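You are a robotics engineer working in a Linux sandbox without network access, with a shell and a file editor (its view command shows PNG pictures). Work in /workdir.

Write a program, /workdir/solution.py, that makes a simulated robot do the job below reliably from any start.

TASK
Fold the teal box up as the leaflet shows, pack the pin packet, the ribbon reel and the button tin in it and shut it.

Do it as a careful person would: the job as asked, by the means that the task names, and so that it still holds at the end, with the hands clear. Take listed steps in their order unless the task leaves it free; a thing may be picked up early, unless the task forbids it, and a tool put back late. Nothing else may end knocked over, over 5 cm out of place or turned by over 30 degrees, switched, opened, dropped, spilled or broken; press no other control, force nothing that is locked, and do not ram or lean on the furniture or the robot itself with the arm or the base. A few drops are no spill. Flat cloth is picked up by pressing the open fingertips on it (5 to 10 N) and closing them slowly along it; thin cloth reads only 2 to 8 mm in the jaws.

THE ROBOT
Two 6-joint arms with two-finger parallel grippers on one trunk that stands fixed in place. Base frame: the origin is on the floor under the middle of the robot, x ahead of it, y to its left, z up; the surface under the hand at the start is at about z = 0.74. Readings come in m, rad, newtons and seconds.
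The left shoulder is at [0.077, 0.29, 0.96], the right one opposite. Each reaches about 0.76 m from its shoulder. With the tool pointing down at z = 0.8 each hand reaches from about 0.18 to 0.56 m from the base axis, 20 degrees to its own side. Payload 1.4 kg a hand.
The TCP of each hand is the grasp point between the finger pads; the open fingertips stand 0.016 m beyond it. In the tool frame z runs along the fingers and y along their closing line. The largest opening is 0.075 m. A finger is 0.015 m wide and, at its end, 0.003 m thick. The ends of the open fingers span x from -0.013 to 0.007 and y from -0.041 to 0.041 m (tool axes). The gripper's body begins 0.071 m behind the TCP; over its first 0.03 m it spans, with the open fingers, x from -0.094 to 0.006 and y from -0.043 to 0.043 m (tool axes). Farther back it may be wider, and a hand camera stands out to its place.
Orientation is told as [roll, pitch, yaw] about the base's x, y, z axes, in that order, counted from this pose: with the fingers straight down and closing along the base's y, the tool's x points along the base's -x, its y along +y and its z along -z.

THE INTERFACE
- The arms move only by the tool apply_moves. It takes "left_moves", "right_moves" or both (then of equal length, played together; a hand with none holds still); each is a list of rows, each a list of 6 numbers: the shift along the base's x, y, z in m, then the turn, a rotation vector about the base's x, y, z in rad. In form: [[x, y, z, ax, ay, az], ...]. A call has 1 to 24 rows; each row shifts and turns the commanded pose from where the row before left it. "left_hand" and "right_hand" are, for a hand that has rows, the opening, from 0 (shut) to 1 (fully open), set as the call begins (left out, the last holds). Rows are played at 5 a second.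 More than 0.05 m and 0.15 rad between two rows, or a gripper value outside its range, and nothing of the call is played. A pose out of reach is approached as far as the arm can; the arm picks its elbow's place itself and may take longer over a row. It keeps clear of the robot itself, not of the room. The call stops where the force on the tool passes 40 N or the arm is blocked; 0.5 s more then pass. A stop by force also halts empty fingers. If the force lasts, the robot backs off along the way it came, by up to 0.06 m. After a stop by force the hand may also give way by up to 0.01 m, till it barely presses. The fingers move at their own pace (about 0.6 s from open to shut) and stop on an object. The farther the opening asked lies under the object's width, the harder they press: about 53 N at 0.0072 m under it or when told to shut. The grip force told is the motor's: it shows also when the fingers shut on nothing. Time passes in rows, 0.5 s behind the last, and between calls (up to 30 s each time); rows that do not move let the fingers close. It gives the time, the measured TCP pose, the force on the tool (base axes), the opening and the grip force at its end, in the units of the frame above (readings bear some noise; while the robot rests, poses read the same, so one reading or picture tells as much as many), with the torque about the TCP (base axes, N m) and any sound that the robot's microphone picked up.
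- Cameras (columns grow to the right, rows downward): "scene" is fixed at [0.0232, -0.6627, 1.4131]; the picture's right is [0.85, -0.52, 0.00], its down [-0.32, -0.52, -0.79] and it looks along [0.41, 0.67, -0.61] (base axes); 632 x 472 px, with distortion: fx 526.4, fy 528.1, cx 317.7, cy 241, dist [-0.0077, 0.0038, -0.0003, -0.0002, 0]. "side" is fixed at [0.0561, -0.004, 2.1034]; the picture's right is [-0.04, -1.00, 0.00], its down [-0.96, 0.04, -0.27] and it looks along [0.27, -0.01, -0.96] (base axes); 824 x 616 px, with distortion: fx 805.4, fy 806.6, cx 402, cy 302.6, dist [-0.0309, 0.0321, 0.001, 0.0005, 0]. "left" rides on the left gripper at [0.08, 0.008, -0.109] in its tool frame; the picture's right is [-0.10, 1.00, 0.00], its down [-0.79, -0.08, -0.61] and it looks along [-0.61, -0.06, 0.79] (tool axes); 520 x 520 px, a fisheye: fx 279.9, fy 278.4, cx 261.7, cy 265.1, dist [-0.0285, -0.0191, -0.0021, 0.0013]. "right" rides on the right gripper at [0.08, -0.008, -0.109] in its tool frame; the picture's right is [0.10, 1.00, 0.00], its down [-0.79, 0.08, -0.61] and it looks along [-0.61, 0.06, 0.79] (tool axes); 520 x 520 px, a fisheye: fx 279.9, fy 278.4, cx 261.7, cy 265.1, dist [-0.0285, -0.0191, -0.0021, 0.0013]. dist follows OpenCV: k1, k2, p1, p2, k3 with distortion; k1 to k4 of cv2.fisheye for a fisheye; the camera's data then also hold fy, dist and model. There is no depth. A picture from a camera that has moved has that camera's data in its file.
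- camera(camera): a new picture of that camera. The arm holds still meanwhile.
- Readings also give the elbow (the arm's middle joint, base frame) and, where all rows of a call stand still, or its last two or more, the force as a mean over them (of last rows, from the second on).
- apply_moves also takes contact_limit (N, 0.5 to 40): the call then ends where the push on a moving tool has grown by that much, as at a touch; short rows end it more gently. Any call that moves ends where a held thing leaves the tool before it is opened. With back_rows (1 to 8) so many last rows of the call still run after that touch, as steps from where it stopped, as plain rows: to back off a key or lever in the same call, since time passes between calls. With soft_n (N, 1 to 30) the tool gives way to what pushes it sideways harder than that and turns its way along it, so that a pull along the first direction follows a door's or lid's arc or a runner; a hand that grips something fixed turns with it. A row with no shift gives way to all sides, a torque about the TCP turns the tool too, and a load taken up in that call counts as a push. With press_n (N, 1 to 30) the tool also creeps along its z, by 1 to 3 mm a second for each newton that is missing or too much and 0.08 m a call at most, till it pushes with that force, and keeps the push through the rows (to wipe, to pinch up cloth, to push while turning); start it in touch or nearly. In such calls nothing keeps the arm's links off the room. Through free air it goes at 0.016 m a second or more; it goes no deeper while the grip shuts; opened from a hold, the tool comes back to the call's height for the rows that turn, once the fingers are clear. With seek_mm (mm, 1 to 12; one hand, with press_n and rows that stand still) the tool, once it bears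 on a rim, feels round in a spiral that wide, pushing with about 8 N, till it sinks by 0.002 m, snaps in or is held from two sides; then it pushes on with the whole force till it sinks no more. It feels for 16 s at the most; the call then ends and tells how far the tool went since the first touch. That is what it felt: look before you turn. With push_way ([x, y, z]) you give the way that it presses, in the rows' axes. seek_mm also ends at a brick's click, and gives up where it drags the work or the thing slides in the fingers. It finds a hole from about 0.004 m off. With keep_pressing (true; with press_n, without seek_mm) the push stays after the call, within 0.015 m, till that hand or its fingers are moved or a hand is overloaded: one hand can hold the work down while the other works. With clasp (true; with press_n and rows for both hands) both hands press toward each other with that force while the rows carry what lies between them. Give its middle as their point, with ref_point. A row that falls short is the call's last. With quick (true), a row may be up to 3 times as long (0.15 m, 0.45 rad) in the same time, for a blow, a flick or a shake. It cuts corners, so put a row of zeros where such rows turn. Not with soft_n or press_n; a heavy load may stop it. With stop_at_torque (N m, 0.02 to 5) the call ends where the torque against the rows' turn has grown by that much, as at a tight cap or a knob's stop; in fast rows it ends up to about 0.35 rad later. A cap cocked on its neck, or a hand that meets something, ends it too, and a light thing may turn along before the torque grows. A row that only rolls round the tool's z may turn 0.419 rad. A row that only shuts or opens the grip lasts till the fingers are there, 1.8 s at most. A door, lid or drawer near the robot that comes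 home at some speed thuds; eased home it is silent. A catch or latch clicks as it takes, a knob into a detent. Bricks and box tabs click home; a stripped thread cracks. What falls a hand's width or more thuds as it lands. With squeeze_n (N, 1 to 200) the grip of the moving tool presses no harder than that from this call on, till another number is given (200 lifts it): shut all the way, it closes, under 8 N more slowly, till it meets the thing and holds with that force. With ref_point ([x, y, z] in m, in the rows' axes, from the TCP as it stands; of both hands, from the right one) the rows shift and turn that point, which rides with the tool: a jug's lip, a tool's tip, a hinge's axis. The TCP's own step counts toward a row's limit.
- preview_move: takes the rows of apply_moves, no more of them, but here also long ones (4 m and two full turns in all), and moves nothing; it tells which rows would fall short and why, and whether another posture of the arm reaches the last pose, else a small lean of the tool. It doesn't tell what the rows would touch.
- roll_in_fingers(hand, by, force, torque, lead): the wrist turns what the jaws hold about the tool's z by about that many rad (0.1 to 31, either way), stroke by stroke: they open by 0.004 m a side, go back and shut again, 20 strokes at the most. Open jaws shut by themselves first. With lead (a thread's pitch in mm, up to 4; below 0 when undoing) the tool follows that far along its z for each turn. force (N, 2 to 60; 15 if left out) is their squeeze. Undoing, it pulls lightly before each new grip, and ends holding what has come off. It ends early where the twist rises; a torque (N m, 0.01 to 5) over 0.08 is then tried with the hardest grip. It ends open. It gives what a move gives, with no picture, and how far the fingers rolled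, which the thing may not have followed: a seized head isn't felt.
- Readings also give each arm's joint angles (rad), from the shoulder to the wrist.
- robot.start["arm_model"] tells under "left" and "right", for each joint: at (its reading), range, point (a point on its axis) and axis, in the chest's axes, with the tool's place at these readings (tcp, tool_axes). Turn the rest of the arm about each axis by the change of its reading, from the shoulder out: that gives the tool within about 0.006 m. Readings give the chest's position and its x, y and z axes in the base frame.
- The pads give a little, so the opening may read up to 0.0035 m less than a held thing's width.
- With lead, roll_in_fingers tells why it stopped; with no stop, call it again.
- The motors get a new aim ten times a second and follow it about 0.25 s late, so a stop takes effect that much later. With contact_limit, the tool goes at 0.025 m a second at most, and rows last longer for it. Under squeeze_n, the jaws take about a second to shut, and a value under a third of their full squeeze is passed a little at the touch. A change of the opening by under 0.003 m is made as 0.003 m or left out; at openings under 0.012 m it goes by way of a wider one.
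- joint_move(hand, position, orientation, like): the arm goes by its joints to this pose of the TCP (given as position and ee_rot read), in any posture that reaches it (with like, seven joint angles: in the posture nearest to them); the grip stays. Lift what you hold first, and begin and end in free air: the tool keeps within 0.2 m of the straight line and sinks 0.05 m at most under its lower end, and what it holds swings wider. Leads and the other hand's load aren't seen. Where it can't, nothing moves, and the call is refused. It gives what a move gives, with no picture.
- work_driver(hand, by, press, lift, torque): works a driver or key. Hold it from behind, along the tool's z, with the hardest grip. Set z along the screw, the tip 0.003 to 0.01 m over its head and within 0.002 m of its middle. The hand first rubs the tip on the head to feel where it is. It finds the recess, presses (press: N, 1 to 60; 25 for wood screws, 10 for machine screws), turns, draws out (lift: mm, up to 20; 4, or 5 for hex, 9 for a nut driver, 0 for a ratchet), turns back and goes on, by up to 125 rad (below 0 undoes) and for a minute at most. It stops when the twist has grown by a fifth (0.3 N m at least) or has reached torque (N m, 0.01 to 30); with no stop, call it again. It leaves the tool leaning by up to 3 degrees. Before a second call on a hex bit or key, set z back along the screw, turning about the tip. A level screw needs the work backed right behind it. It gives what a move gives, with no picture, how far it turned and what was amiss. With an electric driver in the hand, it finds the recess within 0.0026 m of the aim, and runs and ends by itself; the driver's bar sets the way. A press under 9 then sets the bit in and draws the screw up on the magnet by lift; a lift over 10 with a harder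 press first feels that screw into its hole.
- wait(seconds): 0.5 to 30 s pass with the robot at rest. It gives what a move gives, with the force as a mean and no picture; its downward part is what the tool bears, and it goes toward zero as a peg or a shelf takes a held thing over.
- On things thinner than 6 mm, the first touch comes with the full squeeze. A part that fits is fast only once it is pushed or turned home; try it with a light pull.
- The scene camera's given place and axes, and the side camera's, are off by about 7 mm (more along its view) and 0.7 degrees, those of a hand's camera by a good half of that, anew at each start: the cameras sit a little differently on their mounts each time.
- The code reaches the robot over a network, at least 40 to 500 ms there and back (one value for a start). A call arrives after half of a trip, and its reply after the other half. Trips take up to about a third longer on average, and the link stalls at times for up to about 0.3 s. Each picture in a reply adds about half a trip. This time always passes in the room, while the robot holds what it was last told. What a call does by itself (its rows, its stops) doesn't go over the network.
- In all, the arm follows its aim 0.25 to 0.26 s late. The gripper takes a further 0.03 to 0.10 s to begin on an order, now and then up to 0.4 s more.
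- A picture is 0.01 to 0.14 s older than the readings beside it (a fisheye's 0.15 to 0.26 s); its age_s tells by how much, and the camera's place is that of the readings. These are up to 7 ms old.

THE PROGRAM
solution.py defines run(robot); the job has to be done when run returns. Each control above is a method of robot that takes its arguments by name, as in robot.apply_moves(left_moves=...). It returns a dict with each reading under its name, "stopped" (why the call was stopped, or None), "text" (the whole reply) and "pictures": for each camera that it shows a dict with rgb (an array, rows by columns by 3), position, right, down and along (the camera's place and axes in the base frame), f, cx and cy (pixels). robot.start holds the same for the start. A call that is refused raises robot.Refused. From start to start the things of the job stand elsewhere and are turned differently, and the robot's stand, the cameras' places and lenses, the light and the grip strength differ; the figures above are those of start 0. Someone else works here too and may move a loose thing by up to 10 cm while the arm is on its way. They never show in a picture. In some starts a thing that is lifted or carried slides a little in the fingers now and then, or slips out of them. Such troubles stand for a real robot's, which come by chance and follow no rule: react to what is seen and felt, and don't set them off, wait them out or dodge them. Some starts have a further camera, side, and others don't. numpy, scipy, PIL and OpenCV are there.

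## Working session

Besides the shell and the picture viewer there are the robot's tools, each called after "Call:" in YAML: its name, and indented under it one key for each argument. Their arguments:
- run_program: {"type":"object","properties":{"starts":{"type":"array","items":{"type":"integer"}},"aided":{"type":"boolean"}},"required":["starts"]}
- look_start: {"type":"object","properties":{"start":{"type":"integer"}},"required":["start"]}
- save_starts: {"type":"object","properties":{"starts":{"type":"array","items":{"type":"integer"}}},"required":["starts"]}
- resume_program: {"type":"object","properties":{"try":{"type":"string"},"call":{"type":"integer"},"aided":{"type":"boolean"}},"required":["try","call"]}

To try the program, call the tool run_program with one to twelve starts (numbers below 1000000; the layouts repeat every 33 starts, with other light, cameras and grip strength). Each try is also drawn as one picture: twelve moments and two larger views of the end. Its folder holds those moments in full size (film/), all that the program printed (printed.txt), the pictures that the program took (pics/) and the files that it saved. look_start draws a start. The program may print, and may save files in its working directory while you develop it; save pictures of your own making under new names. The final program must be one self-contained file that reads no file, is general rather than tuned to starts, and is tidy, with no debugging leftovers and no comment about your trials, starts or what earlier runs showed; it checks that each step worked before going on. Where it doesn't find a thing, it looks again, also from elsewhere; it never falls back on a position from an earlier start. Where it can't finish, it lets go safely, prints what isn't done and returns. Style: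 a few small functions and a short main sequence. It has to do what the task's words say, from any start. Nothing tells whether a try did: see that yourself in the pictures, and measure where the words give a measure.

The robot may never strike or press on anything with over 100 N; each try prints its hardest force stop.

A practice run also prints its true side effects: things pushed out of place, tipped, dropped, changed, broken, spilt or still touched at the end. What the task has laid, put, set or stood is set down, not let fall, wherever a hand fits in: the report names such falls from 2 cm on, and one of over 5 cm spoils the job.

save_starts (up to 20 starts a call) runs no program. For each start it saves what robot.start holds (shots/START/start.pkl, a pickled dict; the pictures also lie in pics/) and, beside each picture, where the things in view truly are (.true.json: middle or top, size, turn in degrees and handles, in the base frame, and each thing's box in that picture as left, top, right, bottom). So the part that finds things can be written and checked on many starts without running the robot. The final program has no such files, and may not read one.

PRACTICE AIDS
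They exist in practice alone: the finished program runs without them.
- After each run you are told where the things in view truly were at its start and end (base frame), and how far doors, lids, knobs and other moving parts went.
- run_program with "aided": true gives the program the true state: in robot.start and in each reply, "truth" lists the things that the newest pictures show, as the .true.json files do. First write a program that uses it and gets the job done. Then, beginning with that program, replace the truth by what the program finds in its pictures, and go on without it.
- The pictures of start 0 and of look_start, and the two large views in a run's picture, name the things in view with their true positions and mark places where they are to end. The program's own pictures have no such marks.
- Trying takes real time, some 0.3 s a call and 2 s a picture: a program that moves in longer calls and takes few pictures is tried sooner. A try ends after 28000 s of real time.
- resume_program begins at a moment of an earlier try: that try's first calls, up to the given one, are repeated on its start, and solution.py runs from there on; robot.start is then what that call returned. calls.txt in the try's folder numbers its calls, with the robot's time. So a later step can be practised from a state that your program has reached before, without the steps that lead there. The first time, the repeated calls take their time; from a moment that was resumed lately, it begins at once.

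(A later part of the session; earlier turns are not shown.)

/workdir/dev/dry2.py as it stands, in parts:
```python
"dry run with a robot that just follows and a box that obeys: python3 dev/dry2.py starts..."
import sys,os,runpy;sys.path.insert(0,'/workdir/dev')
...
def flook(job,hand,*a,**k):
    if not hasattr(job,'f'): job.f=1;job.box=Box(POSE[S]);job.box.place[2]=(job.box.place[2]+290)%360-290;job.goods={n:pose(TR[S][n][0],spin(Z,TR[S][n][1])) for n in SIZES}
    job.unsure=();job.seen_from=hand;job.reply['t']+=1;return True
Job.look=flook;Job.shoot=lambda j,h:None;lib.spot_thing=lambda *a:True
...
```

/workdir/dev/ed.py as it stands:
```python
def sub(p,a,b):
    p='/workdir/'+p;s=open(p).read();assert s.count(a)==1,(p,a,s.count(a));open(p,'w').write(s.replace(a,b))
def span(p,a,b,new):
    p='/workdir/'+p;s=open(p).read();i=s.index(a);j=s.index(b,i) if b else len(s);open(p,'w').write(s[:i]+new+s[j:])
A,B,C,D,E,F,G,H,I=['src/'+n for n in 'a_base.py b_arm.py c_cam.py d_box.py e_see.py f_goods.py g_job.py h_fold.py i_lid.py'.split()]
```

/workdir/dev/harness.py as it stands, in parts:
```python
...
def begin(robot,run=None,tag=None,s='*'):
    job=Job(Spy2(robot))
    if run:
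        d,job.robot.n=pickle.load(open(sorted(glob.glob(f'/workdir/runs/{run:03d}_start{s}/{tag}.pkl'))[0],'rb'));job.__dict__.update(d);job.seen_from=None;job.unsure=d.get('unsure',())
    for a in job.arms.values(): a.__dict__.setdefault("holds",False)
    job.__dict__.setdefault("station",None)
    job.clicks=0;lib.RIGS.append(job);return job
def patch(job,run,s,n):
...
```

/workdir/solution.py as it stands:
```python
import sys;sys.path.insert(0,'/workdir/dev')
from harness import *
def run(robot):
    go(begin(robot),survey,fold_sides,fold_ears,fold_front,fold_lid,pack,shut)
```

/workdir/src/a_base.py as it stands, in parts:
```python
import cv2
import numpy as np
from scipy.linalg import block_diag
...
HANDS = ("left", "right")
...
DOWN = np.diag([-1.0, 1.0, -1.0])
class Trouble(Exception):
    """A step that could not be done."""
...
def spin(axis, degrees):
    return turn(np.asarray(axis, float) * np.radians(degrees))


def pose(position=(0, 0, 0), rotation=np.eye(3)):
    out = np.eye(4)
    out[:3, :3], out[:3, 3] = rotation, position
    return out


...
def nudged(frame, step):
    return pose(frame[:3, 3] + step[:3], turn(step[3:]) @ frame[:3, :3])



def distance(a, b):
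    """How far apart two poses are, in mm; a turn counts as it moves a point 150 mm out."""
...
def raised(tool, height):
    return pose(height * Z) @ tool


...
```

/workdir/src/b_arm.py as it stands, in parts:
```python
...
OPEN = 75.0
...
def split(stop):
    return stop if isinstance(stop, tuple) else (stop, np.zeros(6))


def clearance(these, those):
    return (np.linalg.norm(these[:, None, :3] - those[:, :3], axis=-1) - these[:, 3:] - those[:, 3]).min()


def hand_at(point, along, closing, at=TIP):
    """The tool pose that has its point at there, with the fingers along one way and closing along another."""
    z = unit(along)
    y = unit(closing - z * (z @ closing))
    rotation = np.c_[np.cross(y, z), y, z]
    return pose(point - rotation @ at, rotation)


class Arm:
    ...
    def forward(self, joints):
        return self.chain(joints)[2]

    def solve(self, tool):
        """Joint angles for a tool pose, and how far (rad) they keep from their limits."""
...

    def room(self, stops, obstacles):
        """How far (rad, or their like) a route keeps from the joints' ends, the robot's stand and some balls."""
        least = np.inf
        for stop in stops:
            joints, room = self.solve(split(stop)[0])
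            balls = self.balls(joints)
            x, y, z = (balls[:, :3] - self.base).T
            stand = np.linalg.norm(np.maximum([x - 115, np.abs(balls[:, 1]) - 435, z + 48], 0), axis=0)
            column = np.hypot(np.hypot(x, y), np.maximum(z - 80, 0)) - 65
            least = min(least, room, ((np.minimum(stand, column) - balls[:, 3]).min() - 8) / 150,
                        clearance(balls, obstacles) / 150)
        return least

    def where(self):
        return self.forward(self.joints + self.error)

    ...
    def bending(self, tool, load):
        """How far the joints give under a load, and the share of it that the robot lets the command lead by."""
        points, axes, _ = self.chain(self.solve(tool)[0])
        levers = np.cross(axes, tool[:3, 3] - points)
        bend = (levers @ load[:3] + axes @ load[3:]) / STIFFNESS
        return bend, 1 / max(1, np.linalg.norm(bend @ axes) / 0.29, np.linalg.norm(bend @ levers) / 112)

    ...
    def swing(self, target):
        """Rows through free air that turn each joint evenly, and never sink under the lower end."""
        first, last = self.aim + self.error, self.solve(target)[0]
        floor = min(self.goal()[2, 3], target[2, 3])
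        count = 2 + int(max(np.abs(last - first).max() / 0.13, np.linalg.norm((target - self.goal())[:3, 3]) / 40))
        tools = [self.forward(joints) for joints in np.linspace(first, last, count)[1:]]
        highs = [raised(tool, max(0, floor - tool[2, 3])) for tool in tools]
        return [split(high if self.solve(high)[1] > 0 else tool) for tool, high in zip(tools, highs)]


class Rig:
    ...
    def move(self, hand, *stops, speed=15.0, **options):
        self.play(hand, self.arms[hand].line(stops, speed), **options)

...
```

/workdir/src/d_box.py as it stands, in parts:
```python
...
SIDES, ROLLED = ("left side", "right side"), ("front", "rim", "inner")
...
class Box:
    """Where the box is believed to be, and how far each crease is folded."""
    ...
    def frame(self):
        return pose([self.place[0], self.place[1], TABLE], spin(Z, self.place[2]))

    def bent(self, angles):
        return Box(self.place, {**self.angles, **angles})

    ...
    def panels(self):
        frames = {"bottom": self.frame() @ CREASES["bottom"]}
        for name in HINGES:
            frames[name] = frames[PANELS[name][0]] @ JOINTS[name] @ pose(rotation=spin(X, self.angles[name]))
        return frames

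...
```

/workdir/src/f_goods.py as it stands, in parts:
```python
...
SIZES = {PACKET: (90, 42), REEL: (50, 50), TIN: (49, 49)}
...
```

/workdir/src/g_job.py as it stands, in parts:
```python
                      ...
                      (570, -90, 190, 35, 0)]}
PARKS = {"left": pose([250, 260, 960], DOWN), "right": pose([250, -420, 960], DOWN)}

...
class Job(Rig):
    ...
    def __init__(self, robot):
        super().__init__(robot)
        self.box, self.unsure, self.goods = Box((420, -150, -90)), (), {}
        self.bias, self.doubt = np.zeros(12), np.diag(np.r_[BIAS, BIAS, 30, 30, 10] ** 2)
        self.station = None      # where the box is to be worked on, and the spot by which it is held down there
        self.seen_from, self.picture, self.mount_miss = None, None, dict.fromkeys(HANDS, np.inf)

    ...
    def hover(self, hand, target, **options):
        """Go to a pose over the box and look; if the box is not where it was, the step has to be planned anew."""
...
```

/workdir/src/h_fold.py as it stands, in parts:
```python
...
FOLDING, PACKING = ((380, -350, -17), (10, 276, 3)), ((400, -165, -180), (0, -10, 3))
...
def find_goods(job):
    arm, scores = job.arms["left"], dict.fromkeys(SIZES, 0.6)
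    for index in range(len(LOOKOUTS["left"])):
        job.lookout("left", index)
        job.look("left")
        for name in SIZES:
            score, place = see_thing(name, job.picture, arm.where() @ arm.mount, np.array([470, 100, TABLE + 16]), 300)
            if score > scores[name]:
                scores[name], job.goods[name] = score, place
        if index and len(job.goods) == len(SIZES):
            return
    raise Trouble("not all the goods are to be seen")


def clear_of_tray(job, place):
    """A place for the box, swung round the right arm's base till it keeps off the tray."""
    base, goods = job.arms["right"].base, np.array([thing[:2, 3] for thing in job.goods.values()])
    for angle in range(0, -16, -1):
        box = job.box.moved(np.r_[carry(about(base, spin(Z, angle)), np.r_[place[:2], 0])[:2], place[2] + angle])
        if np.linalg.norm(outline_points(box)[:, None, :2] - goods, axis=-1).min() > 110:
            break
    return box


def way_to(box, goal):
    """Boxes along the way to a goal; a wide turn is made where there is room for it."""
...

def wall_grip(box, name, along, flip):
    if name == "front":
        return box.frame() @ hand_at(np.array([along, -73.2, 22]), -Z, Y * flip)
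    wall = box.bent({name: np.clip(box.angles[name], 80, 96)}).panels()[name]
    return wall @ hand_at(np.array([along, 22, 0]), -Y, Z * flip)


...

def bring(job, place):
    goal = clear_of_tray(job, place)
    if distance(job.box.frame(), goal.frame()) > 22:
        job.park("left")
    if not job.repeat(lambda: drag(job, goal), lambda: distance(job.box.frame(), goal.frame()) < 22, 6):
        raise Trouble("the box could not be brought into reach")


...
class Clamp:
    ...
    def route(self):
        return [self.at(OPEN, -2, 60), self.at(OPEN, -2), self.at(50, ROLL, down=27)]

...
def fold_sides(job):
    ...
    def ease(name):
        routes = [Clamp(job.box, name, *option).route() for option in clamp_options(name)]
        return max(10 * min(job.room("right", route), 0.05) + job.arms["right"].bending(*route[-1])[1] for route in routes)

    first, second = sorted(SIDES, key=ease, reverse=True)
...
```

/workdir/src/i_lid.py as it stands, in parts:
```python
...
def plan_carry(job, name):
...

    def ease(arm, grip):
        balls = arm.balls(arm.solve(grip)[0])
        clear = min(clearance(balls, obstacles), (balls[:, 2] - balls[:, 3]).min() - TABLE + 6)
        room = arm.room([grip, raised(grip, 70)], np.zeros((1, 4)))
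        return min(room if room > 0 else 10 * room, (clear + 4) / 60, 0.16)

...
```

```bash
cd /workdir/dev; python3 - <<'E'
from ed import *
span(H,'def wall_grip(','def bring(','''def wall_grip(box, name, along, flip, lean):
    """The hand that pinches a wall from above, leaning along it."""
    if name == "front":
        return box.frame() @ hand_at(np.array([along, -73.2, 22]), spin(Y, lean) @ -Z, Y * flip)
    wall = box.bent({name: np.clip(box.angles[name], 80, 96)}).panels()[name]
    return wall @ hand_at(np.array([along, 22, 0]), spin(Z, lean) @ -Y, Z * flip)


def dragging_way(job, boxes, grip):
    """The hand's poses at some boxes, as far as it can follow them."""
    tools = (wall_grip(box, *grip) for box in boxes)
    return list(takewhile(lambda tool: job.room("right", [tool, raised(tool, 50)]) > 0.04, tools))


def dragging_grip(job, box, goal):
    """The grip that brings a box farthest toward a goal, and the share of the way that it does."""
    boxes, best = way_to(box, goal), (None, 0)
    walls = [name for name in ("front", *SIDES) if box.angles[name] > 38]
    for lean, along, name, flip in product((0, -20, 20), (0, -25, 25), walls, (1, -1)):
        share = (len(dragging_way(job, boxes, (name, along, flip, lean))) - 1) / (len(boxes) - 1)
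        if share > best[1]:
            best = (name, along, flip, lean), share
        if share == 1:
            break
    return best


def drag(job, goal):
    """Take the box by a wall and bring it as far toward a goal as that grip allows."""
    grip, share = dragging_grip(job, job.box, goal)
    if not share:
        raise Trouble("the box is out of reach")
    job.hover("right", raised(wall_grip(job.box, *grip), 50), gap=OPEN)
    boxes = way_to(job.box, goal)
    tools = dragging_way(job, boxes, grip) or [wall_grip(job.box, *grip)]
    job.move("right", tools[0], gap=45, speed=12)
    if not 1 < job.grip("right", 0) < 14:
        raise Trouble("the wall is not between the fingers")
    job.move("right", *[raised(tool, 3) for tool in tools], tools[-1], speed=25, rest=1)
    job.box = boxes[len(tools) - 1]
    job.grip("right", 45)
    job.move("right", raised(tools[-1], 55), gap=OPEN, rest=1, free=True)


''')
sub(A,'import cv2\n','from itertools import product, takewhile\n\nimport cv2\n')
sub(H,'''        return max(10 * min(job.room("right", route), 0.05) + job.arms["right"].bending(*route[-1])[1] for route in routes)
''','''        lift = max(10 * min(job.room("right", route), 0.05) + job.arms["right"].bending(*route[-1])[1] for route in routes)
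        return lift + min(0.6, 3 * dragging_grip(job, job.box.bent({name: 60}), clear_of_tray(job, FOLDING[0]))[1])
''')
sub(A,'''step[3:]) @ frame[:3, :3])



''','''step[3:]) @ frame[:3, :3])


''')
E
time python3 dry2.py 3 4 17 23 25 2>&1 | cut -c1-420
```

```text
3 FAILED Trouble('the ribbon reel could not be packed')
t1037 F89 Rim81 In99 B48 Lid2 Fl68 LS90 LF90 LB90 LW96 RS90 RF90 RB90 RW96
    sides:-0.01/153/17 _ears:0.19/41/87 front:0.26/214/44 d_lid:0.15/52/17 l28>28/-90 <the wall is not between the fingers> <the box could not be brought into reach>
4 FAILED Trouble('the ribbon reel could not be packed')
t1030 F89 Rim81 In99 B48 Lid2 Fl68 LS90 LF90 LB90 LW96 RS90 RF90 RB90 RW96
    sides:0.07/144/17 _ears:0.19/41/87 front:0.26/214/44 d_lid:0.15/52/17 l28>28/-90 <the wall is not between the fingers> <the box could not be brought into reach>
17 FAILED Trouble('the ribbon reel could not be packed')
t1037 F89 Rim81 In99 B48 Lid2 Fl68 LS90 LF90 LB90 LW96 RS90 RF90 RB90 RW96
    sides:0.02/153/17 _ears:0.19/41/87 front:0.26/214/44 d_lid:0.15/52/17 l28>28/-90 <the wall is not between the fingers> <the box could not be brought into reach>
23 FAILED Trouble('the ribbon reel could not be packed')
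t1029 F89 Rim81 In99 B48 Lid2 Fl68 LS90 LF90 LB90 LW96 RS90 RF90 RB90 RW96
    sides:-0.12/153/17 _ears:0.19/41/87 front:0.26/214/44 d_lid:0.15/52/17 l28>28/-90 <the wall is not between the fingers> <the box could not be brought into reach>
25 FAILED Trouble('the ribbon reel could not be packed')
t1023 F89 Rim81 In99 B48 Lid2 Fl68 LS90 LF90 LB90 LW96 RS90 RF90 RB90 RW96
    sides:0.06/153/17 _ears:0.25/41/71 front:0.26/214/44 d_lid:0.15/52/17 r53>53/90 <the wall is not between the fingers> <the box could not be brought into reach>
real	0m34.908s
user	0m34.165s
sys	0m0.881s
```

```bash
cd /workdir/dev; python3 - <<'E'
from ed import *
sub(H,'''        if index and len(job.goods) == len(SIZES):
            return
''','''        if index and len(job.goods) == len(SIZES):
            job.tray = np.array([place[:2, 3] for place in job.goods.values()])
            return
''')
sub(H,'''    base, goods = job.arms["right"].base, np.array([thing[:2, 3] for thing in job.goods.values()])
''','''    base = job.arms["right"].base
''')
sub(H,'[:, None, :2] - goods, axis','[:, None, :2] - job.tray, axis')
sub(G,'''        self.box, self.unsure, self.goods = Box((420, -150, -90)), (), {}
''','''        self.box, self.unsure, self.goods, self.tray = Box((420, -150, -90)), (), {}, None
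''')
sub('dev/dry2.py',"for n in SIZES}\n","for n in SIZES};job.tray=np.array([p[:2,3] for p in job.goods.values()])\n")
sub('dev/harness.py','    job.clicks=0;','    if job.tray is None and job.goods: job.tray=np.array([p[:2,3] for p in job.goods.values()])\n    job.clicks=0;')
E
V=1 python3 dry2.py 23 2>&1 | cut -c1-420; grep -B2 -A1 "LOW right \[ *-" /tmp/log.txt | cut -c1-150 | head -30
```

```text
23 t925 F89 Rim81 In99 B88 Lid92 Fl87 LS90 LF90 LB90 LW96 RS90 RF90 RB90 RW96
    sides:-0.12/153/17 _ears:0.19/41/87 front:0.26/214/44 d_lid:0.15/52/17 l28>28/-90 r35>35/90 r42>42/-70 pack:0.13/-1/17 shut:0.15/50/37
  m32 stroke r tip[101.  -0.  61.] off[ 0. -0.  0.] g75 f[0. 0. 0.] - 
LOW right [  3.  235.5 127.8] [ 72.  35. 209.  61.  -5.  -2.]
LOW right [ -3.2 239.  126.7] [ 70.  33. 211.  59.  -6.  10.]
LOW right [ -8.  243.7 125.5] [ 68.  32. 214.  57.  -8.  23.]
LOW right [-11.  249.7 124.1] [ 67.  30. 216.  54.  -9.  35.]
LOW right [-12.3 256.8 122.6] [ 65.  29. 218.  52. -10.  48.]
LOW right [-12.3 265.  121.1] [ 63.  28. 221.  50. -12.  60.]
LOW right [-11.3 270.1 119.5] [ 61.  27. 223.  47. -13.  73.]
LOW right [ -9.3 273.1 117.9] [ 59.  26. 226.  44. -14.  85.]
LOW right [ -6.2 276.3 115.6] [ 57.  25. 228.  42. -15.  98.]
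LOW right [ -1.9 267.6 112.3] [ 56.  24. 231.  39. -17. 110.]
  m34 drag r tip[85. -0. 23.] off[ 0.  0. -0.] g45 f[0. 0. 0.] - 
```

```bash
cd /workdir/dev; python3 - <<'E'
from ed import *
span(B,'    def room(self, stops, obstacles):','    def where(self):','''    def off_stand(self, balls):
        """How far some balls keep from the robot's stand."""
        x, y, z = (balls[:, :3] - self.base).T
        stand = np.linalg.norm(np.maximum([x - 115, np.abs(balls[:, 1]) - 435, z + 48], 0), axis=0)
        column = np.hypot(np.hypot(x, y), np.maximum(z - 80, 0)) - 65
        return (np.minimum(stand, column) - balls[:, 3]).min() - 8

    def room(self, stops, obstacles):
        """How far (rad, or their like) a route keeps from the joints' ends, the robot's stand and some balls."""
        least = np.inf
        for stop in stops:
            joints, room = self.solve(split(stop)[0])
            balls = self.balls(joints)
            least = min(least, room, self.off_stand(balls) / 150, clearance(balls, obstacles) / 150)
        return least

''')
sub(B,'''        tools = [self.forward(joints) for joints in np.linspace(first, last, count)[1:]]
''','''        tools = [pose(max(0, -1.2 * self.off_stand(self.balls(joints))) * X) @ self.forward(joints)
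                 for joints in np.linspace(first, last, count)[1:-1]] + [target]
''')
E
V=1 python3 dry2.py 23 2>&1 | cut -c1-420; grep -B1 -A1 -E "LOW (right|left) \[ *[-0-9.]+ +(-|[0-9]\.|1[0-9]\.)" /tmp/log.txt | cut -c1-150 | head -30
```

```text
23 t926 F89 Rim81 In99 B88 Lid92 Fl87 LS90 LF90 LB90 LW96 RS90 RF90 RB90 RW96
    sides:0.01/153/17 _ears:0.19/41/87 front:0.26/214/44 d_lid:0.15/52/17 l28>28/-90 r35>35/90 r42>42/-70 pack:0.13/-1/17 shut:0.15/50/37
LOW right [ 42.4  22.6 150.8] [ 95.  96.  94.  73. -26. -41.]
LOW right [ 34.7  -1.4 135.9] [104. 102.  87.  69. -27. -41.]
LOW right [ 36.4   0.6 131.2] [104. 102.  89.  68. -27. -41.]
LOW right [ 40.1   5.6 119.5] [104. 103.  92.  64. -27. -41.]
LOW right [ 43.5  12.  107.8] [104. 104.  94.  60. -27. -41.]
LOW right [46.4 19.4 96.2] [104. 105.  97.  57. -27. -41.]
LOW right [49.  27.  84.2] [104. 107.  99.  53. -27. -41.]
--
LOW right [47.9 24.2 89.4] [104. 106.  98.  55. -27. -41.]
LOW right [ 45.4  16.8 100.2] [104. 105.  96.  58. -27. -41.]
  m344 put_in r tip[  64. -394.   64.] off[0. 0. 0.] g50 f[0. 0. 0.] - 
--
LOW right [ 43.3  27.2 123.5] [ 99.  86. 118.  69. -60. -91.]
LOW right [ 23.5  -0.7 118.1] [107.  90. 113.  67. -60. -86.]
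LOW right [ 21.8   2.6 113.8] [107.  90. 114.  65. -60. -86.]
LOW right [ 17.6  12.3 102.1] [107.  92. 116.  62. -60. -86.]
LOW right [14.6 21.9 90.4] [107.  93. 118.  58. -60. -86.]
```

```bash
cd /workdir/dev; python3 - <<'E'
from ed import *
sub(G,'pose([250, 260, 960], DOWN)','pose([250, 420, 960], DOWN)')
sub(I,'''        room = arm.room([grip, raised(grip, 70)], np.zeros((1, 4)))
''','''        room = arm.room([grip, raised(grip, 70)], parked[arm.name])
''')
sub(I,'''    def ease(arm, grip):
''','''    parked = {hand: job.arms[other].balls(job.arms[other].solve(PARKS[other])[0]) for hand, other in (HANDS, HANDS[::-1])}

    def ease(arm, grip):
''')
E
python3 dry2.py $(seq 0 2 32) > /tmp/d0.txt 2>&1 & python3 dry2.py $(seq 1 2 32) > /tmp/d1.txt 2>&1; wait; cat /tmp/d0.txt /tmp/d1.txt | sed -e 's/ F89 Rim81.*RW96//' -e 's/_ears:[^ ]* front:[^ ]* //' | paste - - | cut -c1-200
```

```text
0 t900	    sides:0.25/153/17 d_lid:0.28/52/17 l14>28/-90 r21>21/90 r14>14/90 pack:0.18/142/17 shut:0.22/50/37
2 t895	    sides:0.25/127/17 d_lid:0.27/52/17 r21>21/90 r14>14/90 pack:0.14/185/17 shut:0.22/50/37
4 t924	    sides:0.07/154/17 d_lid:0.28/52/17 l28>28/-90 l47>47/-90 pack:0.06/142/11 shut:0.15/50/37
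6 t917	    sides:0.13/153/17 d_lid:0.28/52/17 l28>28/-90 l47>47/-90 pack:0.06/142/11 shut:0.15/50/37
8 t904	    sides:0.25/154/17 d_lid:0.28/52/17 l28>28/-90 l47>47/-90 pack:0.06/142/11 shut:0.15/50/37
10 t904	    sides:-0.03/153/17 d_lid:0.27/52/17 l28>28/-90 l47>47/-90 pack:0.06/143/11 shut:0.15/50/37
12 t911	    sides:0.10/153/17 d_lid:0.27/52/17 r14>14/90 r28>28/90 l28>28/-90 pack:0.06/152/17 shut:0.15/50/37
14 t898	    sides:0.11/153/17 d_lid:0.28/52/17 l28>28/-90 r35>35/90 r14>14/90 pack:0.10/142/17 shut:0.22/50/37
16 t906	    sides:0.01/151/17 d_lid:0.28/52/17 r0>0/90 r21>21/90 pack:0.22/163/17 shut:0.22/50/37
18 t908	    sides:0.13/154/17 d_lid:0.28/52/17 l28>28/-90 r35>35/90 pack:0.06/142/17 shut:0.15/50/37
20 t912	    sides:0.05/153/17 d_lid:0.28/52/17 r21>21/90 r28>28/90 l28>28/-90 pack:0.06/170/17 shut:0.15/50/37
22 t886	    sides:0.25/153/17 d_lid:0.28/52/17 l28>28/-90 l47>47/-90 pack:0.06/142/11 shut:0.15/50/37
24 t920	    sides:0.05/153/17 d_lid:0.28/52/17 l28>28/-90 l47>47/-90 pack:0.06/142/11 shut:0.15/50/37
26 t894	    sides:0.25/154/17 d_lid:0.28/52/17 l28>28/-90 r14>14/90 pack:0.11/142/17 shut:0.22/50/37
28 t900	    sides:0.15/140/17 d_lid:0.28/52/17 l28>28/-90 l47>47/-90 pack:0.06/142/11 shut:0.15/50/37
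30 t924	    sides:0.06/153/17 d_lid:0.28/52/17 l42>42/-90 l47>47/-90 l28>28/-90 pack:0.06/161/11 shut:0.15/50/37
32 t913	    sides:-0.09/153/17 d_lid:0.28/52/17 l28>28/-90 r35>35/90 r21>21/90 pack:0.18/143/17 shut:0.22/50/37
1 t912	    sides:-0.10/153/17 d_lid:0.28/52/17 l28>28/-90 r35>35/90 r21>21/90 pack:0.13/101/17 shut:0.22/50/37
3 t933	    sides:-0.01/153/17 d_lid:0.28/52/17 l28>28/-90 l47>47/-90 pack:0.06/142/11 shut:0.15/50/37
5 t908	    sides:0.12/153/17 d_lid:0.28/52/17 l28>28/-90 l47>47/-90 pack:0.06/142/11 shut:0.15/50/37
7 t895	    sides:0.19/153/17 d_lid:0.28/52/17 l28>28/-90 l47>47/-90 l35>35/-90 pack:0.12/142/11 shut:0.22/50/37
9 t907	    sides:0.19/125/17 d_lid:0.27/52/17 l28>28/-90 r7>7/90 r0>0/-90 pack:0.12/142/17 shut:0.22/50/37
11 t904	    sides:0.06/153/17 d_lid:0.28/52/17 l28>28/-90 r28>28/90 r21>21/90 pack:0.18/143/17 shut:0.22/50/37
13 t903	    sides:0.05/153/17 d_lid:0.28/52/17 l28>28/-90 r14>14/90 pack:0.13/142/17 shut:0.22/50/37
15 t913	    sides:0.12/129/17 d_lid:0.26/49/17 r0>0/90 r0>0/-90 pack:0.02/203/17 shut:0.22/50/37
17 t928	    sides:0.02/153/17 d_lid:0.27/52/17 l28>28/-90 l47>47/-90 pack:0.06/143/11 shut:0.15/50/37
19 t935	    sides:0.06/154/17 d_lid:0.27/52/17 l28>28/-90 l47>47/-90 r35>35/90 pack:0.18/83/11 shut:0.22/50/37
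21 t902	    sides:0.13/124/17 d_lid:0.27/52/17 r14>14/90 r28>28/90 l35>35/-70 pack:0.07/168/17 shut:0.17/50/37
23 t926	    sides:0.01/153/17 d_lid:0.27/52/17 l28>28/-90 r35>35/90 r42>42/-70 pack:0.13/116/17 shut:0.19/50/37
25 t899	    sides:0.06/153/17 d_lid:0.28/52/17 r53>53/90 l53>51/-90 l47>35/-90 pack:0.03/169/-5 shut:0.22/50/37
27 t913	    sides:0.06/153/17 d_lid:0.28/52/17 l28>28/-90 l47>47/-90 pack:0.06/143/11 shut:0.15/50/37
29 t900	    sides:0.24/153/17 d_lid:0.27/52/17 r14>14/90 r28>28/90 l28>28/-90 pack:0.06/173/17 shut:0.15/50/37
31 t907	    sides:0.16/153/17 d_lid:0.27/52/17 l28>28/-90 l47>47/-90 pack:0.06/142/11 shut:0.15/50/37
```

Call:
run_program:
  starts: [1,4,9,17,25,30]
  aided: true

```text
start 1: the program ran to its end; ended at 1525 s after 749 calls; force stops 0; side effects: none; picture: runs/078_start1/film.png
truly, at the start (base frame, m): teal box middle [0.384, -0.097, 0.741], turned -163.0 degrees; pin packet middle [0.398, 0.299, 0.756], turned -19.0 degrees; teal box inside top [0.384, -0.099, 0.743], turned -163.0 degrees; ribbon reel middle [0.375, 0.227, 0.756], turned 158.0 degrees; button tin middle [0.339, 0.16, 0.756], turned -30.0 degrees; teal box right front ear middle [0.256, -0.031, 0.741], turned to -0.0 degrees (shut 90.0, open 0.0); goods tray middle [0.371, 0.229, 0.745], turned -22.0 degrees; teal box right side middle [0.285, -0.127, 0.741], turned to 0.0 degrees (shut 90.0, open 0.0); teal box front wall middle [0.355, -0.003, 0.741], turned to -0.0 degrees (shut 90.0, open 0.0); teal box wall top middle [0.348, 0.021, 0.741], turned to -0.0 degrees (shut 90.0, open 0.0); teal box inner wall middle [0.34, 0.044, 0.741], turned to 0.0 degrees (shut 90.0, open 0.0); teal box right back ear middle [0.314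, -0.221, 0.741], turned to 0.0 degrees (shut 90.0, open 0.0); teal box back wall middle [0.413, -0.191, 0.741], turned to -0.0 degrees (shut 90.0, open 0.0); teal box left front ear middle [0.453, 0.029, 0.741], turned to -0.0 degrees (shut 90.0, open 0.0); teal box left side middle [0.482, -0.067, 0.741], turned to 0.0 degrees (shut 90.0, open 0.0); teal box right lid wing middle [0.352, -0.31, 0.741], turned to 0.0 degrees (shut 90.0, open 0.0)
truly, at the end (base frame, m): teal box middle [0.41, -0.108, 0.741], turned 179.0 degrees; pin packet middle [0.373, -0.127, 0.753], turned -91.0 degrees; teal box inside top [0.41, -0.11, 0.743], turned 179.0 degrees; ribbon reel middle [0.429, -0.159, 0.753], turned -155.0 degrees; button tin middle [0.42, -0.106, 0.753], turned -66.0 degrees; teal box lid flap middle [0.41, -0.148, 0.911], turned to 72.2 degrees (shut 90.0, open 0.0); teal box lid middle [0.409, -0.188, 0.844], turned to 55.6 degrees (shut 90.0, open 0.0); teal box right lid wing middle [0.333, -0.171, 0.841], turned to 91.0 degrees (shut 90.0, open 0.0); teal box left lid wing middle [0.486, -0.172, 0.841], turned to 89.6 degrees (shut 90.0, open 0.0); teal box wall top middle [0.411, -0.035, 0.785], turned to 79.5 degrees (shut 90.0, open 0.0); teal box right side middle [0.328, -0.108, 0.763], turned to 89.0 degrees (shut 90.0, open 0.0); teal box inner wall middle [0.411, -0.039, 0.765], turned to 99.3 degrees (shut 90.0, open 0.0); teal box front wall middle [0.411, -0.032, 0.763], turned to 89.4 degrees (shut 90.0, open 0.0); teal box right back ear middle [0.352, -0.182, 0.763], turned to 87.5 degrees (shut 90.0, open 0.0); teal box right front ear middle [0.356, -0.034, 0.763], turned to 89.5 degrees (shut 90.0, open 0.0); teal box back wall middle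 [0.409, -0.198, 0.759], turned to 53.1 degrees (shut 90.0, open 0.0)
truly, parts that move: teal box right front ear turns from 90 (shut) to 0 (open) degrees: -0 at the start, -7.6 to 152.3 on the way, 89.5 at the end; teal box right side turns from 90 (shut) to 0 (open) degrees: 0 at the start, 0 to 138 on the way, 89 at the end; teal box front wall turns from 90 (shut) to 0 (open) degrees: -0 at the start, -0 to 91.2 on the way, 89.4 at the end; teal box wall top turns from 90 (shut) to 0 (open) degrees: -0 at the start, -0 to 85.6 on the way, 79.5 at the end; teal box inner wall turns from 90 (shut) to 0 (open) degrees: 0 at the start, 0 to 110.4 on the way, 99.3 at the end; teal box right back ear turns from 90 (shut) to 0 (open) degrees: 0 at the start, -7.6 to 149 on the way, 87.5 at the end; teal box back wall turns from 90 (shut) to 0 (open) degrees: -0 at the start, -1.4 to 90.6 on the way, 53.1 at the end; teal box left front ear turns from 90 (shut) to 0 (open) degrees: -0 at the start, -7.7 to 155.5 on the way, 89.5 at the end
FAILED Trouble('the lid does not stay shut')
t1524 F90 Rim81 In99 B24 Lid93 Fl28 LS90 LF92 LB90 LW90 RS89 RF90 RB88 RW94

start 4: the program ran to its end; ended at 444 s after 193 calls; force stops 0; side effects: notions lid is still touched; notions flap is still touched; picture: runs/078_start4/film.png
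truly, at the start (base frame, m): teal box middle [0.327, -0.017, 0.741], turned 176.0 degrees; pin packet middle [0.526, 0.308, 0.756], turned -7.0 degrees; teal box inside top [0.327, -0.019, 0.743], turned 176.0 degrees; ribbon reel middle [0.519, 0.233, 0.756], turned 170.0 degrees; button tin middle [0.497, 0.16, 0.756], turned -18.0 degrees; teal box right side middle [0.224, -0.01, 0.741], turned to 0.0 degrees (shut 90.0, open 0.0); teal box right back ear middle [0.217, -0.107, 0.741], turned to 0.0 degrees (shut 90.0, open 0.0); teal box back wall middle [0.32, -0.115, 0.741], turned to -0.0 degrees (shut 90.0, open 0.0); teal box right front ear middle [0.231, 0.09, 0.741], turned to -0.0 degrees (shut 90.0, open 0.0); teal box front wall middle [0.334, 0.081, 0.741], turned to -0.0 degrees (shut 90.0, open 0.0); teal box inner wall middle [0.337, 0.13, 0.741], turned to 0.0 degrees (shut 90.0, open 0.0); teal box wall top middle [0.335, 0.106, 0.741], turned to -0.0 degrees (shut 90.0, open 0.0); teal box left side middle [0.43, -0.024, 0.741], turned to 0.0 degrees (shut 90.0, open 0.0); teal box left back ear middle [0.423, -0.121, 0.741], turned to 0.0 degrees (shut 90.0, open 0.0); teal box right lid wing middle [0.22, -0.204, 0.741], turned to 0.0 degrees (shut 90.0, open 0.0); teal box lid middle [0.313, -0.208, 0.741], turned to 0.0 degrees (shut 90.0, open 0.0)
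truly, at the end (base frame, m): teal box middle [0.344, -0.341, 0.742], turned -22.0 degrees; pin packet middle [0.526, 0.308, 0.756], turned -7.0 degrees; teal box inside top [0.344, -0.339, 0.743], turned -22.0 degrees; ribbon reel middle [0.519, 0.233, 0.756], turned 170.0 degrees; button tin middle [0.497, 0.16, 0.756], turned -18.0 degrees; teal box lid flap middle [0.449, -0.081, 0.741], turned to 0.0 degrees (shut 90.0, open 0.0); teal box right front ear middle [0.37, -0.429, 0.766], turned to 91.2 degrees (shut 90.0, open 0.0); teal box lid middle [0.415, -0.163, 0.741], turned to -0.0 degrees (shut 90.0, open 0.0); teal box front wall middle [0.307, -0.432, 0.742], turned to 0.3 degrees (shut 90.0, open 0.0); teal box right side middle [0.422, -0.372, 0.763], turned to 82.6 degrees (shut 90.0, open 0.0); teal box wall top middle [0.298, -0.455, 0.742], turned to 0.0 degrees (shut 90.0, open 0.0); teal box right lid wing middle [0.503, -0.196, 0.742], turned to 0.1 degrees (shut 90.0, open 0.0); teal box inner wall middle [0.288, -0.477, 0.742], turned to -0.0 degrees (shut 90.0, open 0.0); teal box left lid wing middle [0.33, -0.126, 0.741], turned to 0.1 degrees (shut 90.0, open 0.0); teal box left front ear middle [0.225, -0.4, 0.763], turned to -11.0 degrees (shut 90.0, open 0.0); teal box left side middle [0.267, -0.31, 0.763], turned to 87.4 degrees (shut 90.0, open 0.0)
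truly, parts that move: teal box right side turns from 90 (shut) to 0 (open) degrees: 0 at the start, 0 to 138.2 on the way, 82.6 at the end; teal box right back ear turns from 90 (shut) to 0 (open) degrees: 0 at the start, -8 to 150.3 on the way, 88.3 at the end; teal box back wall turns from 90 (shut) to 0 (open) degrees: -0 at the start, -0.7 to 0.8 on the way, 0.1 at the end; teal box right front ear turns from 90 (shut) to 0 (open) degrees: -0 at the start, -8 to 152.6 on the way, 91.2 at the end; teal box front wall turns from 90 (shut) to 0 (open) degrees: -0 at the start, -0 to 0.6 on the way, 0.3 at the end; teal box inner wall turns from 90 (shut) to 0 (open) degrees: 0 at the start, 0 to 0 on the way, -0 at the end; teal box wall top turns from 90 (shut) to 0 (open) degrees: -0 at the start, -0 to -0 on the way, 0 at the end; teal box left side turns from 90 (shut) to 0 (open) degrees: 0 at the start, 0 to 146.6 on the way, 87.4 at the end
FAILED Trouble('the left front ear does not stay folded')
t443 LS89 LF-11 LB91 RS84 RF93 RB88

start 9: the program ran to its end; ended at 945 s after 437 calls; force stops 0; side effects: notions lid is still touched; notions flap is still touched; picture: runs/078_start9/film.png
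truly, at the start (base frame, m): teal box middle [0.437, -0.236, 0.741], turned -101.0 degrees; pin packet middle [0.522, 0.022, 0.756], turned -91.0 degrees; teal box inside top [0.439, -0.237, 0.743], turned -101.0 degrees; ribbon reel middle [0.447, 0.023, 0.756], turned 86.0 degrees; button tin middle [0.372, 0.038, 0.756], turned -102.0 degrees; goods tray middle [0.447, 0.028, 0.745], turned -94.0 degrees; teal box wall top middle [0.316, -0.214, 0.741], turned to -0.0 degrees (shut 90.0, open 0.0); teal box front wall middle [0.34, -0.218, 0.741], turned to -0.0 degrees (shut 90.0, open 0.0); teal box inner wall middle [0.292, -0.209, 0.741], turned to 0.0 degrees (shut 90.0, open 0.0); teal box right front ear middle [0.319, -0.319, 0.741], turned to -0.0 degrees (shut 90.0, open 0.0); teal box left front ear middle [0.357, -0.117, 0.741], turned to -0.0 degrees (shut 90.0, open 0.0); teal box right side middle [0.418, -0.338, 0.741], turned to 0.0 degrees (shut 90.0, open 0.0); teal box left side middle [0.456, -0.135, 0.741], turned to 0.0 degrees (shut 90.0, open 0.0); teal box back wall middle [0.533, -0.255, 0.741], turned to -0.0 degrees (shut 90.0, open 0.0); teal box right back ear middle [0.514, -0.356, 0.741], turned to 0.0 degrees (shut 90.0, open 0.0); teal box left back ear middle [0.552, -0.153, 0.741], turned to 0.0 degrees (shut 90.0, open 0.0)
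truly, at the end (base frame, m): teal box middle [0.374, -0.419, 0.742], turned -23.0 degrees; pin packet middle [0.522, 0.022, 0.756], turned -91.0 degrees; teal box inside top [0.375, -0.418, 0.743], turned -23.0 degrees; ribbon reel middle [0.447, 0.023, 0.756], turned 86.0 degrees; button tin middle [0.372, 0.038, 0.756], turned -102.0 degrees; teal box lid flap middle [0.484, -0.162, 0.742], turned to 0.7 degrees (shut 90.0, open 0.0); teal box wall top middle [0.345, -0.487, 0.785], turned to 78.2 degrees (shut 90.0, open 0.0); teal box inner wall middle [0.347, -0.484, 0.765], turned to 100.7 degrees (shut 90.0, open 0.0); teal box front wall middle [0.344, -0.49, 0.763], turned to 89.5 degrees (shut 90.0, open 0.0); teal box right front ear middle [0.396, -0.509, 0.764], turned to 89.5 degrees (shut 90.0, open 0.0); teal box left front ear middle [0.295, -0.465, 0.764], turned to 89.5 degrees (shut 90.0, open 0.0); teal box lid middle [0.449, -0.243, 0.741], turned to 0.0 degrees (shut 90.0, open 0.0); teal box right side middle [0.45, -0.452, 0.763], turned to 88.5 degrees (shut 90.0, open 0.0); teal box left side middle [0.299, -0.387, 0.763], turned to 88.5 degrees (shut 90.0, open 0.0); teal box right lid wing middle [0.536, -0.277, 0.742], turned to 0.3 degrees (shut 90.0, open 0.0); teal box left lid wing middle [0.364, -0.204, 0.742], turned to 0.3 degrees (shut 90.0, open 0.0)
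truly, parts that move: teal box wall top turns from 90 (shut) to 0 (open) degrees: -0 at the start, -0.1 to 85.7 on the way, 78.2 at the end; teal box front wall turns from 90 (shut) to 0 (open) degrees: -0 at the start, -0.1 to 90.9 on the way, 89.5 at the end; teal box inner wall turns from 90 (shut) to 0 (open) degrees: 0 at the start, 0 to 111.3 on the way, 100.7 at the end; teal box right front ear turns from 90 (shut) to 0 (open) degrees: -0 at the start, -5 to 153.3 on the way, 89.5 at the end; teal box left front ear turns from 90 (shut) to 0 (open) degrees: -0 at the start, -27.9 to 156 on the way, 89.5 at the end; teal box right side turns from 90 (shut) to 0 (open) degrees: 0 at the start, 0 to 136.8 on the way, 88.5 at the end; teal box left side turns from 90 (shut) to 0 (open) degrees: 0 at the start, 0 to 146.6 on the way, 88.5 at the end; teal box back wall turns from 90 (shut) to 0 (open) degrees: -0 at the start, -1.2 to 0.5 on the way, -0.6 at the end
FAILED Trouble("the front wall's tabs do not catch")
t945 F89 Rim50 In59 LS90 LF95 LB93 RS87 RF92 RB82

start 17: the program ran to its end; ended at 862 s after 442 calls; force stops 0; side effects: notions flap is still touched; picture: runs/078_start17/film.png
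truly, at the start (base frame, m): teal box middle [0.517, -0.194, 0.741], turned 163.0 degrees; pin packet middle [0.442, 0.184, 0.756], turned 54.0 degrees; teal box inside top [0.517, -0.196, 0.743], turned 163.0 degrees; ribbon reel middle [0.503, 0.141, 0.756], turned -129.0 degrees; button tin middle [0.557, 0.086, 0.756], turned 43.0 degrees; teal box right side middle [0.419, -0.164, 0.741], turned to 0.0 degrees (shut 90.0, open 0.0); teal box right front ear middle [0.448, -0.068, 0.741], turned to -0.0 degrees (shut 90.0, open 0.0); teal box right back ear middle [0.39, -0.257, 0.741], turned to 0.0 degrees (shut 90.0, open 0.0); teal box front wall middle [0.546, -0.101, 0.741], turned to -0.0 degrees (shut 90.0, open 0.0); teal box wall top middle [0.554, -0.077, 0.741], turned to -0.0 degrees (shut 90.0, open 0.0); teal box right lid wing middle [0.371, -0.352, 0.741], turned to 0.0 degrees (shut 90.0, open 0.0); teal box back wall middle [0.488, -0.288, 0.741], turned to -0.0 degrees (shut 90.0, open 0.0); teal box inner wall middle [0.561, -0.053, 0.741], turned to 0.0 degrees (shut 90.0, open 0.0); yellow t-shirt middle [0.641, 0.407, 0.772], its own corners (two of the hem, then the upper outer ends) [[0.637, 0.486, 0.741], [0.645, 0.414, 0.741], [0.543, 0.358, 0.741], [0.718, 0.462, 0.741]], the middle of its top edge [0.618, 0.323, 0.745], 20% lying open; teal box lid middle [0.461, -0.377, 0.741], turned to 0.0 degrees (shut 90.0, open 0.0); goods tray middle [0.5, 0.137, 0.745], turned 51.0 degrees
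truly, at the end (base frame, m): teal box middle [0.363, -0.408, 0.742], turned -18.0 degrees; pin packet middle [0.442, 0.184, 0.756], turned 54.0 degrees; teal box inside top [0.364, -0.407, 0.743], turned -18.0 degrees; ribbon reel middle [0.503, 0.141, 0.756], turned -129.0 degrees; button tin middle [0.557, 0.086, 0.756], turned 43.0 degrees; teal box lid flap middle [0.448, -0.142, 0.741], turned to -0.1 degrees (shut 90.0, open 0.0); teal box wall top middle [0.341, -0.478, 0.785], turned to 82.8 degrees (shut 90.0, open 0.0); teal box inner wall middle [0.342, -0.475, 0.764], turned to 96.2 degrees (shut 90.0, open 0.0); teal box front wall middle [0.34, -0.482, 0.763], turned to 89.4 degrees (shut 90.0, open 0.0); teal box left front ear middle [0.288, -0.462, 0.764], turned to 89.5 degrees (shut 90.0, open 0.0); teal box right front ear middle [0.393, -0.495, 0.764], turned to 89.5 degrees (shut 90.0, open 0.0); teal box lid middle [0.421, -0.226, 0.742], turned to -0.1 degrees (shut 90.0, open 0.0); teal box left side middle [0.285, -0.383, 0.763], turned to 88.8 degrees (shut 90.0, open 0.0); teal box right side middle [0.441, -0.433, 0.763], turned to 88.8 degrees (shut 90.0, open 0.0); teal box right lid wing middle [0.511, -0.252, 0.742], turned to 0.1 degrees (shut 90.0, open 0.0); teal box left lid wing middle [0.333, -0.195, 0.742], turned to 0.1 degrees (shut 90.0, open 0.0)
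truly, parts that move: teal box right side turns from 90 (shut) to 0 (open) degrees: 0 at the start, 0 to 137.3 on the way, 88.8 at the end; teal box right front ear turns from 90 (shut) to 0 (open) degrees: -0 at the start, -6 to 146.2 on the way, 89.5 at the end; teal box right back ear turns from 90 (shut) to 0 (open) degrees: 0 at the start, -6 to 144.8 on the way, 84.2 at the end; teal box front wall turns from 90 (shut) to 0 (open) degrees: -0 at the start, -0.1 to 91.2 on the way, 89.4 at the end; teal box wall top turns from 90 (shut) to 0 (open) degrees: -0 at the start, -0 to 95.6 on the way, 82.8 at the end; teal box right lid wing turns from 90 (shut) to 0 (open) degrees: 0 at the start, 0 to 0.2 on the way, 0.1 at the end; teal box back wall turns from 90 (shut) to 0 (open) degrees: -0 at the start, -1.7 to 0.3 on the way, -0 at the end; teal box inner wall turns from 90 (shut) to 0 (open) degrees: 0 at the start, 0 to 107.9 on the way, 96.2 at the end
FAILED Trouble("the front wall's tabs do not catch")
t862 F89 Rim54 In63 LS90 LF89 LB89 RS87 RF87 RB86

start 25: the program ran to its end; ended at 1108 s after 476 calls; force stops 0; side effects: none; picture: runs/078_start25/film.png
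truly, at the start (base frame, m): teal box middle [0.494, -0.261, 0.741], turned -172.0 degrees; pin packet middle [0.715, -0.06, 0.756], turned -169.0 degrees; teal box inside top [0.494, -0.263, 0.743], turned -172.0 degrees; ribbon reel middle [0.699, 0.014, 0.756], turned 8.0 degrees; button tin middle [0.697, 0.09, 0.756], turned -180.0 degrees; teal box right side middle [0.392, -0.276, 0.741], turned to 0.0 degrees (shut 90.0, open 0.0); teal box right front ear middle [0.378, -0.177, 0.741], turned to -0.0 degrees (shut 90.0, open 0.0); teal box right back ear middle [0.407, -0.373, 0.741], turned to 0.0 degrees (shut 90.0, open 0.0); teal box front wall middle [0.48, -0.164, 0.741], turned to -0.0 degrees (shut 90.0, open 0.0); teal box wall top middle [0.476, -0.139, 0.741], turned to -0.0 degrees (shut 90.0, open 0.0); teal box inner wall middle [0.473, -0.115, 0.741], turned to 0.0 degrees (shut 90.0, open 0.0); teal box back wall middle [0.508, -0.358, 0.741], turned to -0.0 degrees (shut 90.0, open 0.0); teal box right lid wing middle [0.43, -0.467, 0.741], turned to 0.0 degrees (shut 90.0, open 0.0); teal box left side middle [0.596, -0.246, 0.741], turned to 0.0 degrees (shut 90.0, open 0.0); teal box left front ear middle [0.581, -0.147, 0.741], turned to -0.0 degrees (shut 90.0, open 0.0); teal box lid middle [0.522, -0.45, 0.741], turned to 0.0 degrees (shut 90.0, open 0.0)
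truly, at the end (base frame, m): teal box middle [0.391, -0.159, 0.741], turned -171.0 degrees; pin packet middle [0.715, -0.06, 0.756], turned -169.0 degrees; teal box inside top [0.392, -0.161, 0.743], turned -171.0 degrees; ribbon reel middle [0.699, 0.014, 0.756], turned 8.0 degrees; button tin middle [0.697, 0.09, 0.756], turned -180.0 degrees; goods tray middle [0.704, 0.014, 0.745], turned -172.0 degrees; teal box left side middle [0.472, -0.147, 0.763], turned to 89.5 degrees (shut 90.0, open 0.0); teal box left front ear middle [0.434, -0.078, 0.763], turned to 89.5 degrees (shut 90.0, open 0.0); teal box left back ear middle [0.459, -0.222, 0.763], turned to 90.7 degrees (shut 90.0, open 0.0); box leaflet middle [0.974, -0.254, 0.873], turned -91.0 degrees; teal box left lid wing middle [0.491, -0.298, 0.833], turned to 90.3 degrees (shut 90.0, open 0.0); teal box wall top middle [0.38, -0.086, 0.785], turned to 83.5 degrees (shut 90.0, open 0.0); teal box inner wall middle [0.381, -0.09, 0.764], turned to 95.5 degrees (shut 90.0, open 0.0); teal box front wall middle [0.38, -0.083, 0.763], turned to 89.3 degrees (shut 90.0, open 0.0); teal box back wall middle [0.406, -0.251, 0.756], turned to 42.5 degrees (shut 90.0, open 0.0); yellow t-shirt middle [0.691, 0.307, 0.772], its own corners (two of the hem, then the upper outer ends) [[0.687, 0.386, 0.741], [0.695, 0.314, 0.741], [0.593, 0.258, 0.741], [0.768, 0.362, 0.741]], the middle of its top edge [0.668, 0.223, 0.745], 20% lying open
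truly, parts that move: teal box right side turns from 90 (shut) to 0 (open) degrees: 0 at the start, 0 to 141.7 on the way, 88.7 at the end; teal box right front ear turns from 90 (shut) to 0 (open) degrees: -0 at the start, -11.6 to 150 on the way, 89.5 at the end; teal box right back ear turns from 90 (shut) to 0 (open) degrees: 0 at the start, -11.9 to 141 on the way, 84.8 at the end; teal box front wall turns from 90 (shut) to 0 (open) degrees: -0 at the start, -0.1 to 90.7 on the way, 89.3 at the end; teal box wall top turns from 90 (shut) to 0 (open) degrees: -0 at the start, -0 to 92.2 on the way, 83.5 at the end; teal box inner wall turns from 90 (shut) to 0 (open) degrees: 0 at the start, 0 to 104.1 on the way, 95.5 at the end; teal box back wall turns from 90 (shut) to 0 (open) degrees: -0 at the start, -2.1 to 90.6 on the way, 42.5 at the end; teal box right lid wing turns from 90 (shut) to 0 (open) degrees: 0 at the start, 0 to 159.3 on the way, 94.9 at the end
FAILED Trouble('the pin packet could not be packed')
t1107 F93 Rim81 In99 B42 Lid3 Fl56 LS89 LF93 LB90 LW92 RS89 RF88 RB84 RW96

start 30: the program ran to its end; ended at 846 s after 450 calls; force stops 0; side effects: none; picture: runs/078_start30/film.png
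truly, at the start (base frame, m): teal box middle [0.408, -0.023, 0.741], turned -117.0 degrees; pin packet middle [0.608, 0.198, 0.756], turned -127.0 degrees; teal box inside top [0.409, -0.024, 0.743], turned -117.0 degrees; ribbon reel middle [0.547, 0.243, 0.756], turned 50.0 degrees; button tin middle [0.495, 0.298, 0.756], turned -138.0 degrees; teal box right front ear middle [0.272, -0.068, 0.741], turned to -0.0 degrees (shut 90.0, open 0.0); teal box front wall middle [0.321, 0.022, 0.741], turned to -0.0 degrees (shut 90.0, open 0.0); teal box wall top middle [0.299, 0.034, 0.741], turned to -0.0 degrees (shut 90.0, open 0.0); teal box inner wall middle [0.277, 0.045, 0.741], turned to 0.0 degrees (shut 90.0, open 0.0); teal box right side middle [0.361, -0.114, 0.741], turned to 0.0 degrees (shut 90.0, open 0.0); teal box left front ear middle [0.366, 0.115, 0.741], turned to -0.0 degrees (shut 90.0, open 0.0); teal box right back ear middle [0.447, -0.159, 0.741], turned to 0.0 degrees (shut 90.0, open 0.0); teal box left side middle [0.455, 0.069, 0.741], turned to 0.0 degrees (shut 90.0, open 0.0); teal box back wall middle [0.495, -0.068, 0.741], turned to -0.0 degrees (shut 90.0, open 0.0); goods tray middle [0.55, 0.247, 0.745], turned -130.0 degrees; teal box left back ear middle [0.542, 0.024, 0.741], turned to 0.0 degrees (shut 90.0, open 0.0)
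truly, at the end (base frame, m): teal box middle [0.362, -0.39, 0.742], turned -18.0 degrees; pin packet middle [0.608, 0.198, 0.756], turned -127.0 degrees; teal box inside top [0.363, -0.388, 0.743], turned -18.0 degrees; ribbon reel middle [0.547, 0.243, 0.756], turned 50.0 degrees; button tin middle [0.495, 0.298, 0.756], turned -138.0 degrees; teal box lid flap middle [0.447, -0.123, 0.742], turned to -0.1 degrees (shut 90.0, open 0.0); teal box inner wall middle [0.336, -0.469, 0.79], turned to 72.7 degrees (shut 90.0, open 0.0); teal box wall top middle [0.331, -0.488, 0.779], turned to 32.6 degrees (shut 90.0, open 0.0); teal box front wall middle [0.335, -0.475, 0.759], turned to 52.7 degrees (shut 90.0, open 0.0); teal box left front ear middle [0.285, -0.443, 0.766], turned to 88.0 degrees (shut 90.0, open 0.0); teal box right front ear middle [0.395, -0.478, 0.767], turned to 87.5 degrees (shut 90.0, open 0.0); teal box lid middle [0.42, -0.207, 0.742], turned to 0.0 degrees (shut 90.0, open 0.0); teal box left side middle [0.282, -0.364, 0.763], turned to 82.5 degrees (shut 90.0, open 0.0); teal box right side middle [0.443, -0.416, 0.763], turned to 80.7 degrees (shut 90.0, open 0.0); teal box right lid wing middle [0.51, -0.233, 0.742], turned to 0.2 degrees (shut 90.0, open 0.0); teal box left lid wing middle [0.332, -0.176, 0.742], turned to 0.2 degrees (shut 90.0, open 0.0)
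truly, parts that move: teal box right front ear turns from 90 (shut) to 0 (open) degrees: -0 at the start, -2.4 to 149.8 on the way, 87.5 at the end; teal box front wall turns from 90 (shut) to 0 (open) degrees: -0 at the start, -0 to 92.2 on the way, 52.7 at the end; teal box wall top turns from 90 (shut) to 0 (open) degrees: -0 at the start, -0 to 59.3 on the way, 32.6 at the end; teal box inner wall turns from 90 (shut) to 0 (open) degrees: 0 at the start, 0 to 124.1 on the way, 72.7 at the end; teal box right side turns from 90 (shut) to 0 (open) degrees: 0 at the start, 0 to 135.5 on the way, 80.7 at the end; teal box left front ear turns from 90 (shut) to 0 (open) degrees: -0 at the start, -7.9 to 155.5 on the way, 88 at the end; teal box right back ear turns from 90 (shut) to 0 (open) degrees: 0 at the start, -2.3 to 148.6 on the way, 86.1 at the end; teal box left side turns from 90 (shut) to 0 (open) degrees: 0 at the start, 0 to 138.2 on the way, 82.5 at the end
FAILED Trouble("the front wall's tabs do not catch")
t846 F51 Rim49 In59 LS84 LF88 LB91 RS80 RF90 RB88
```

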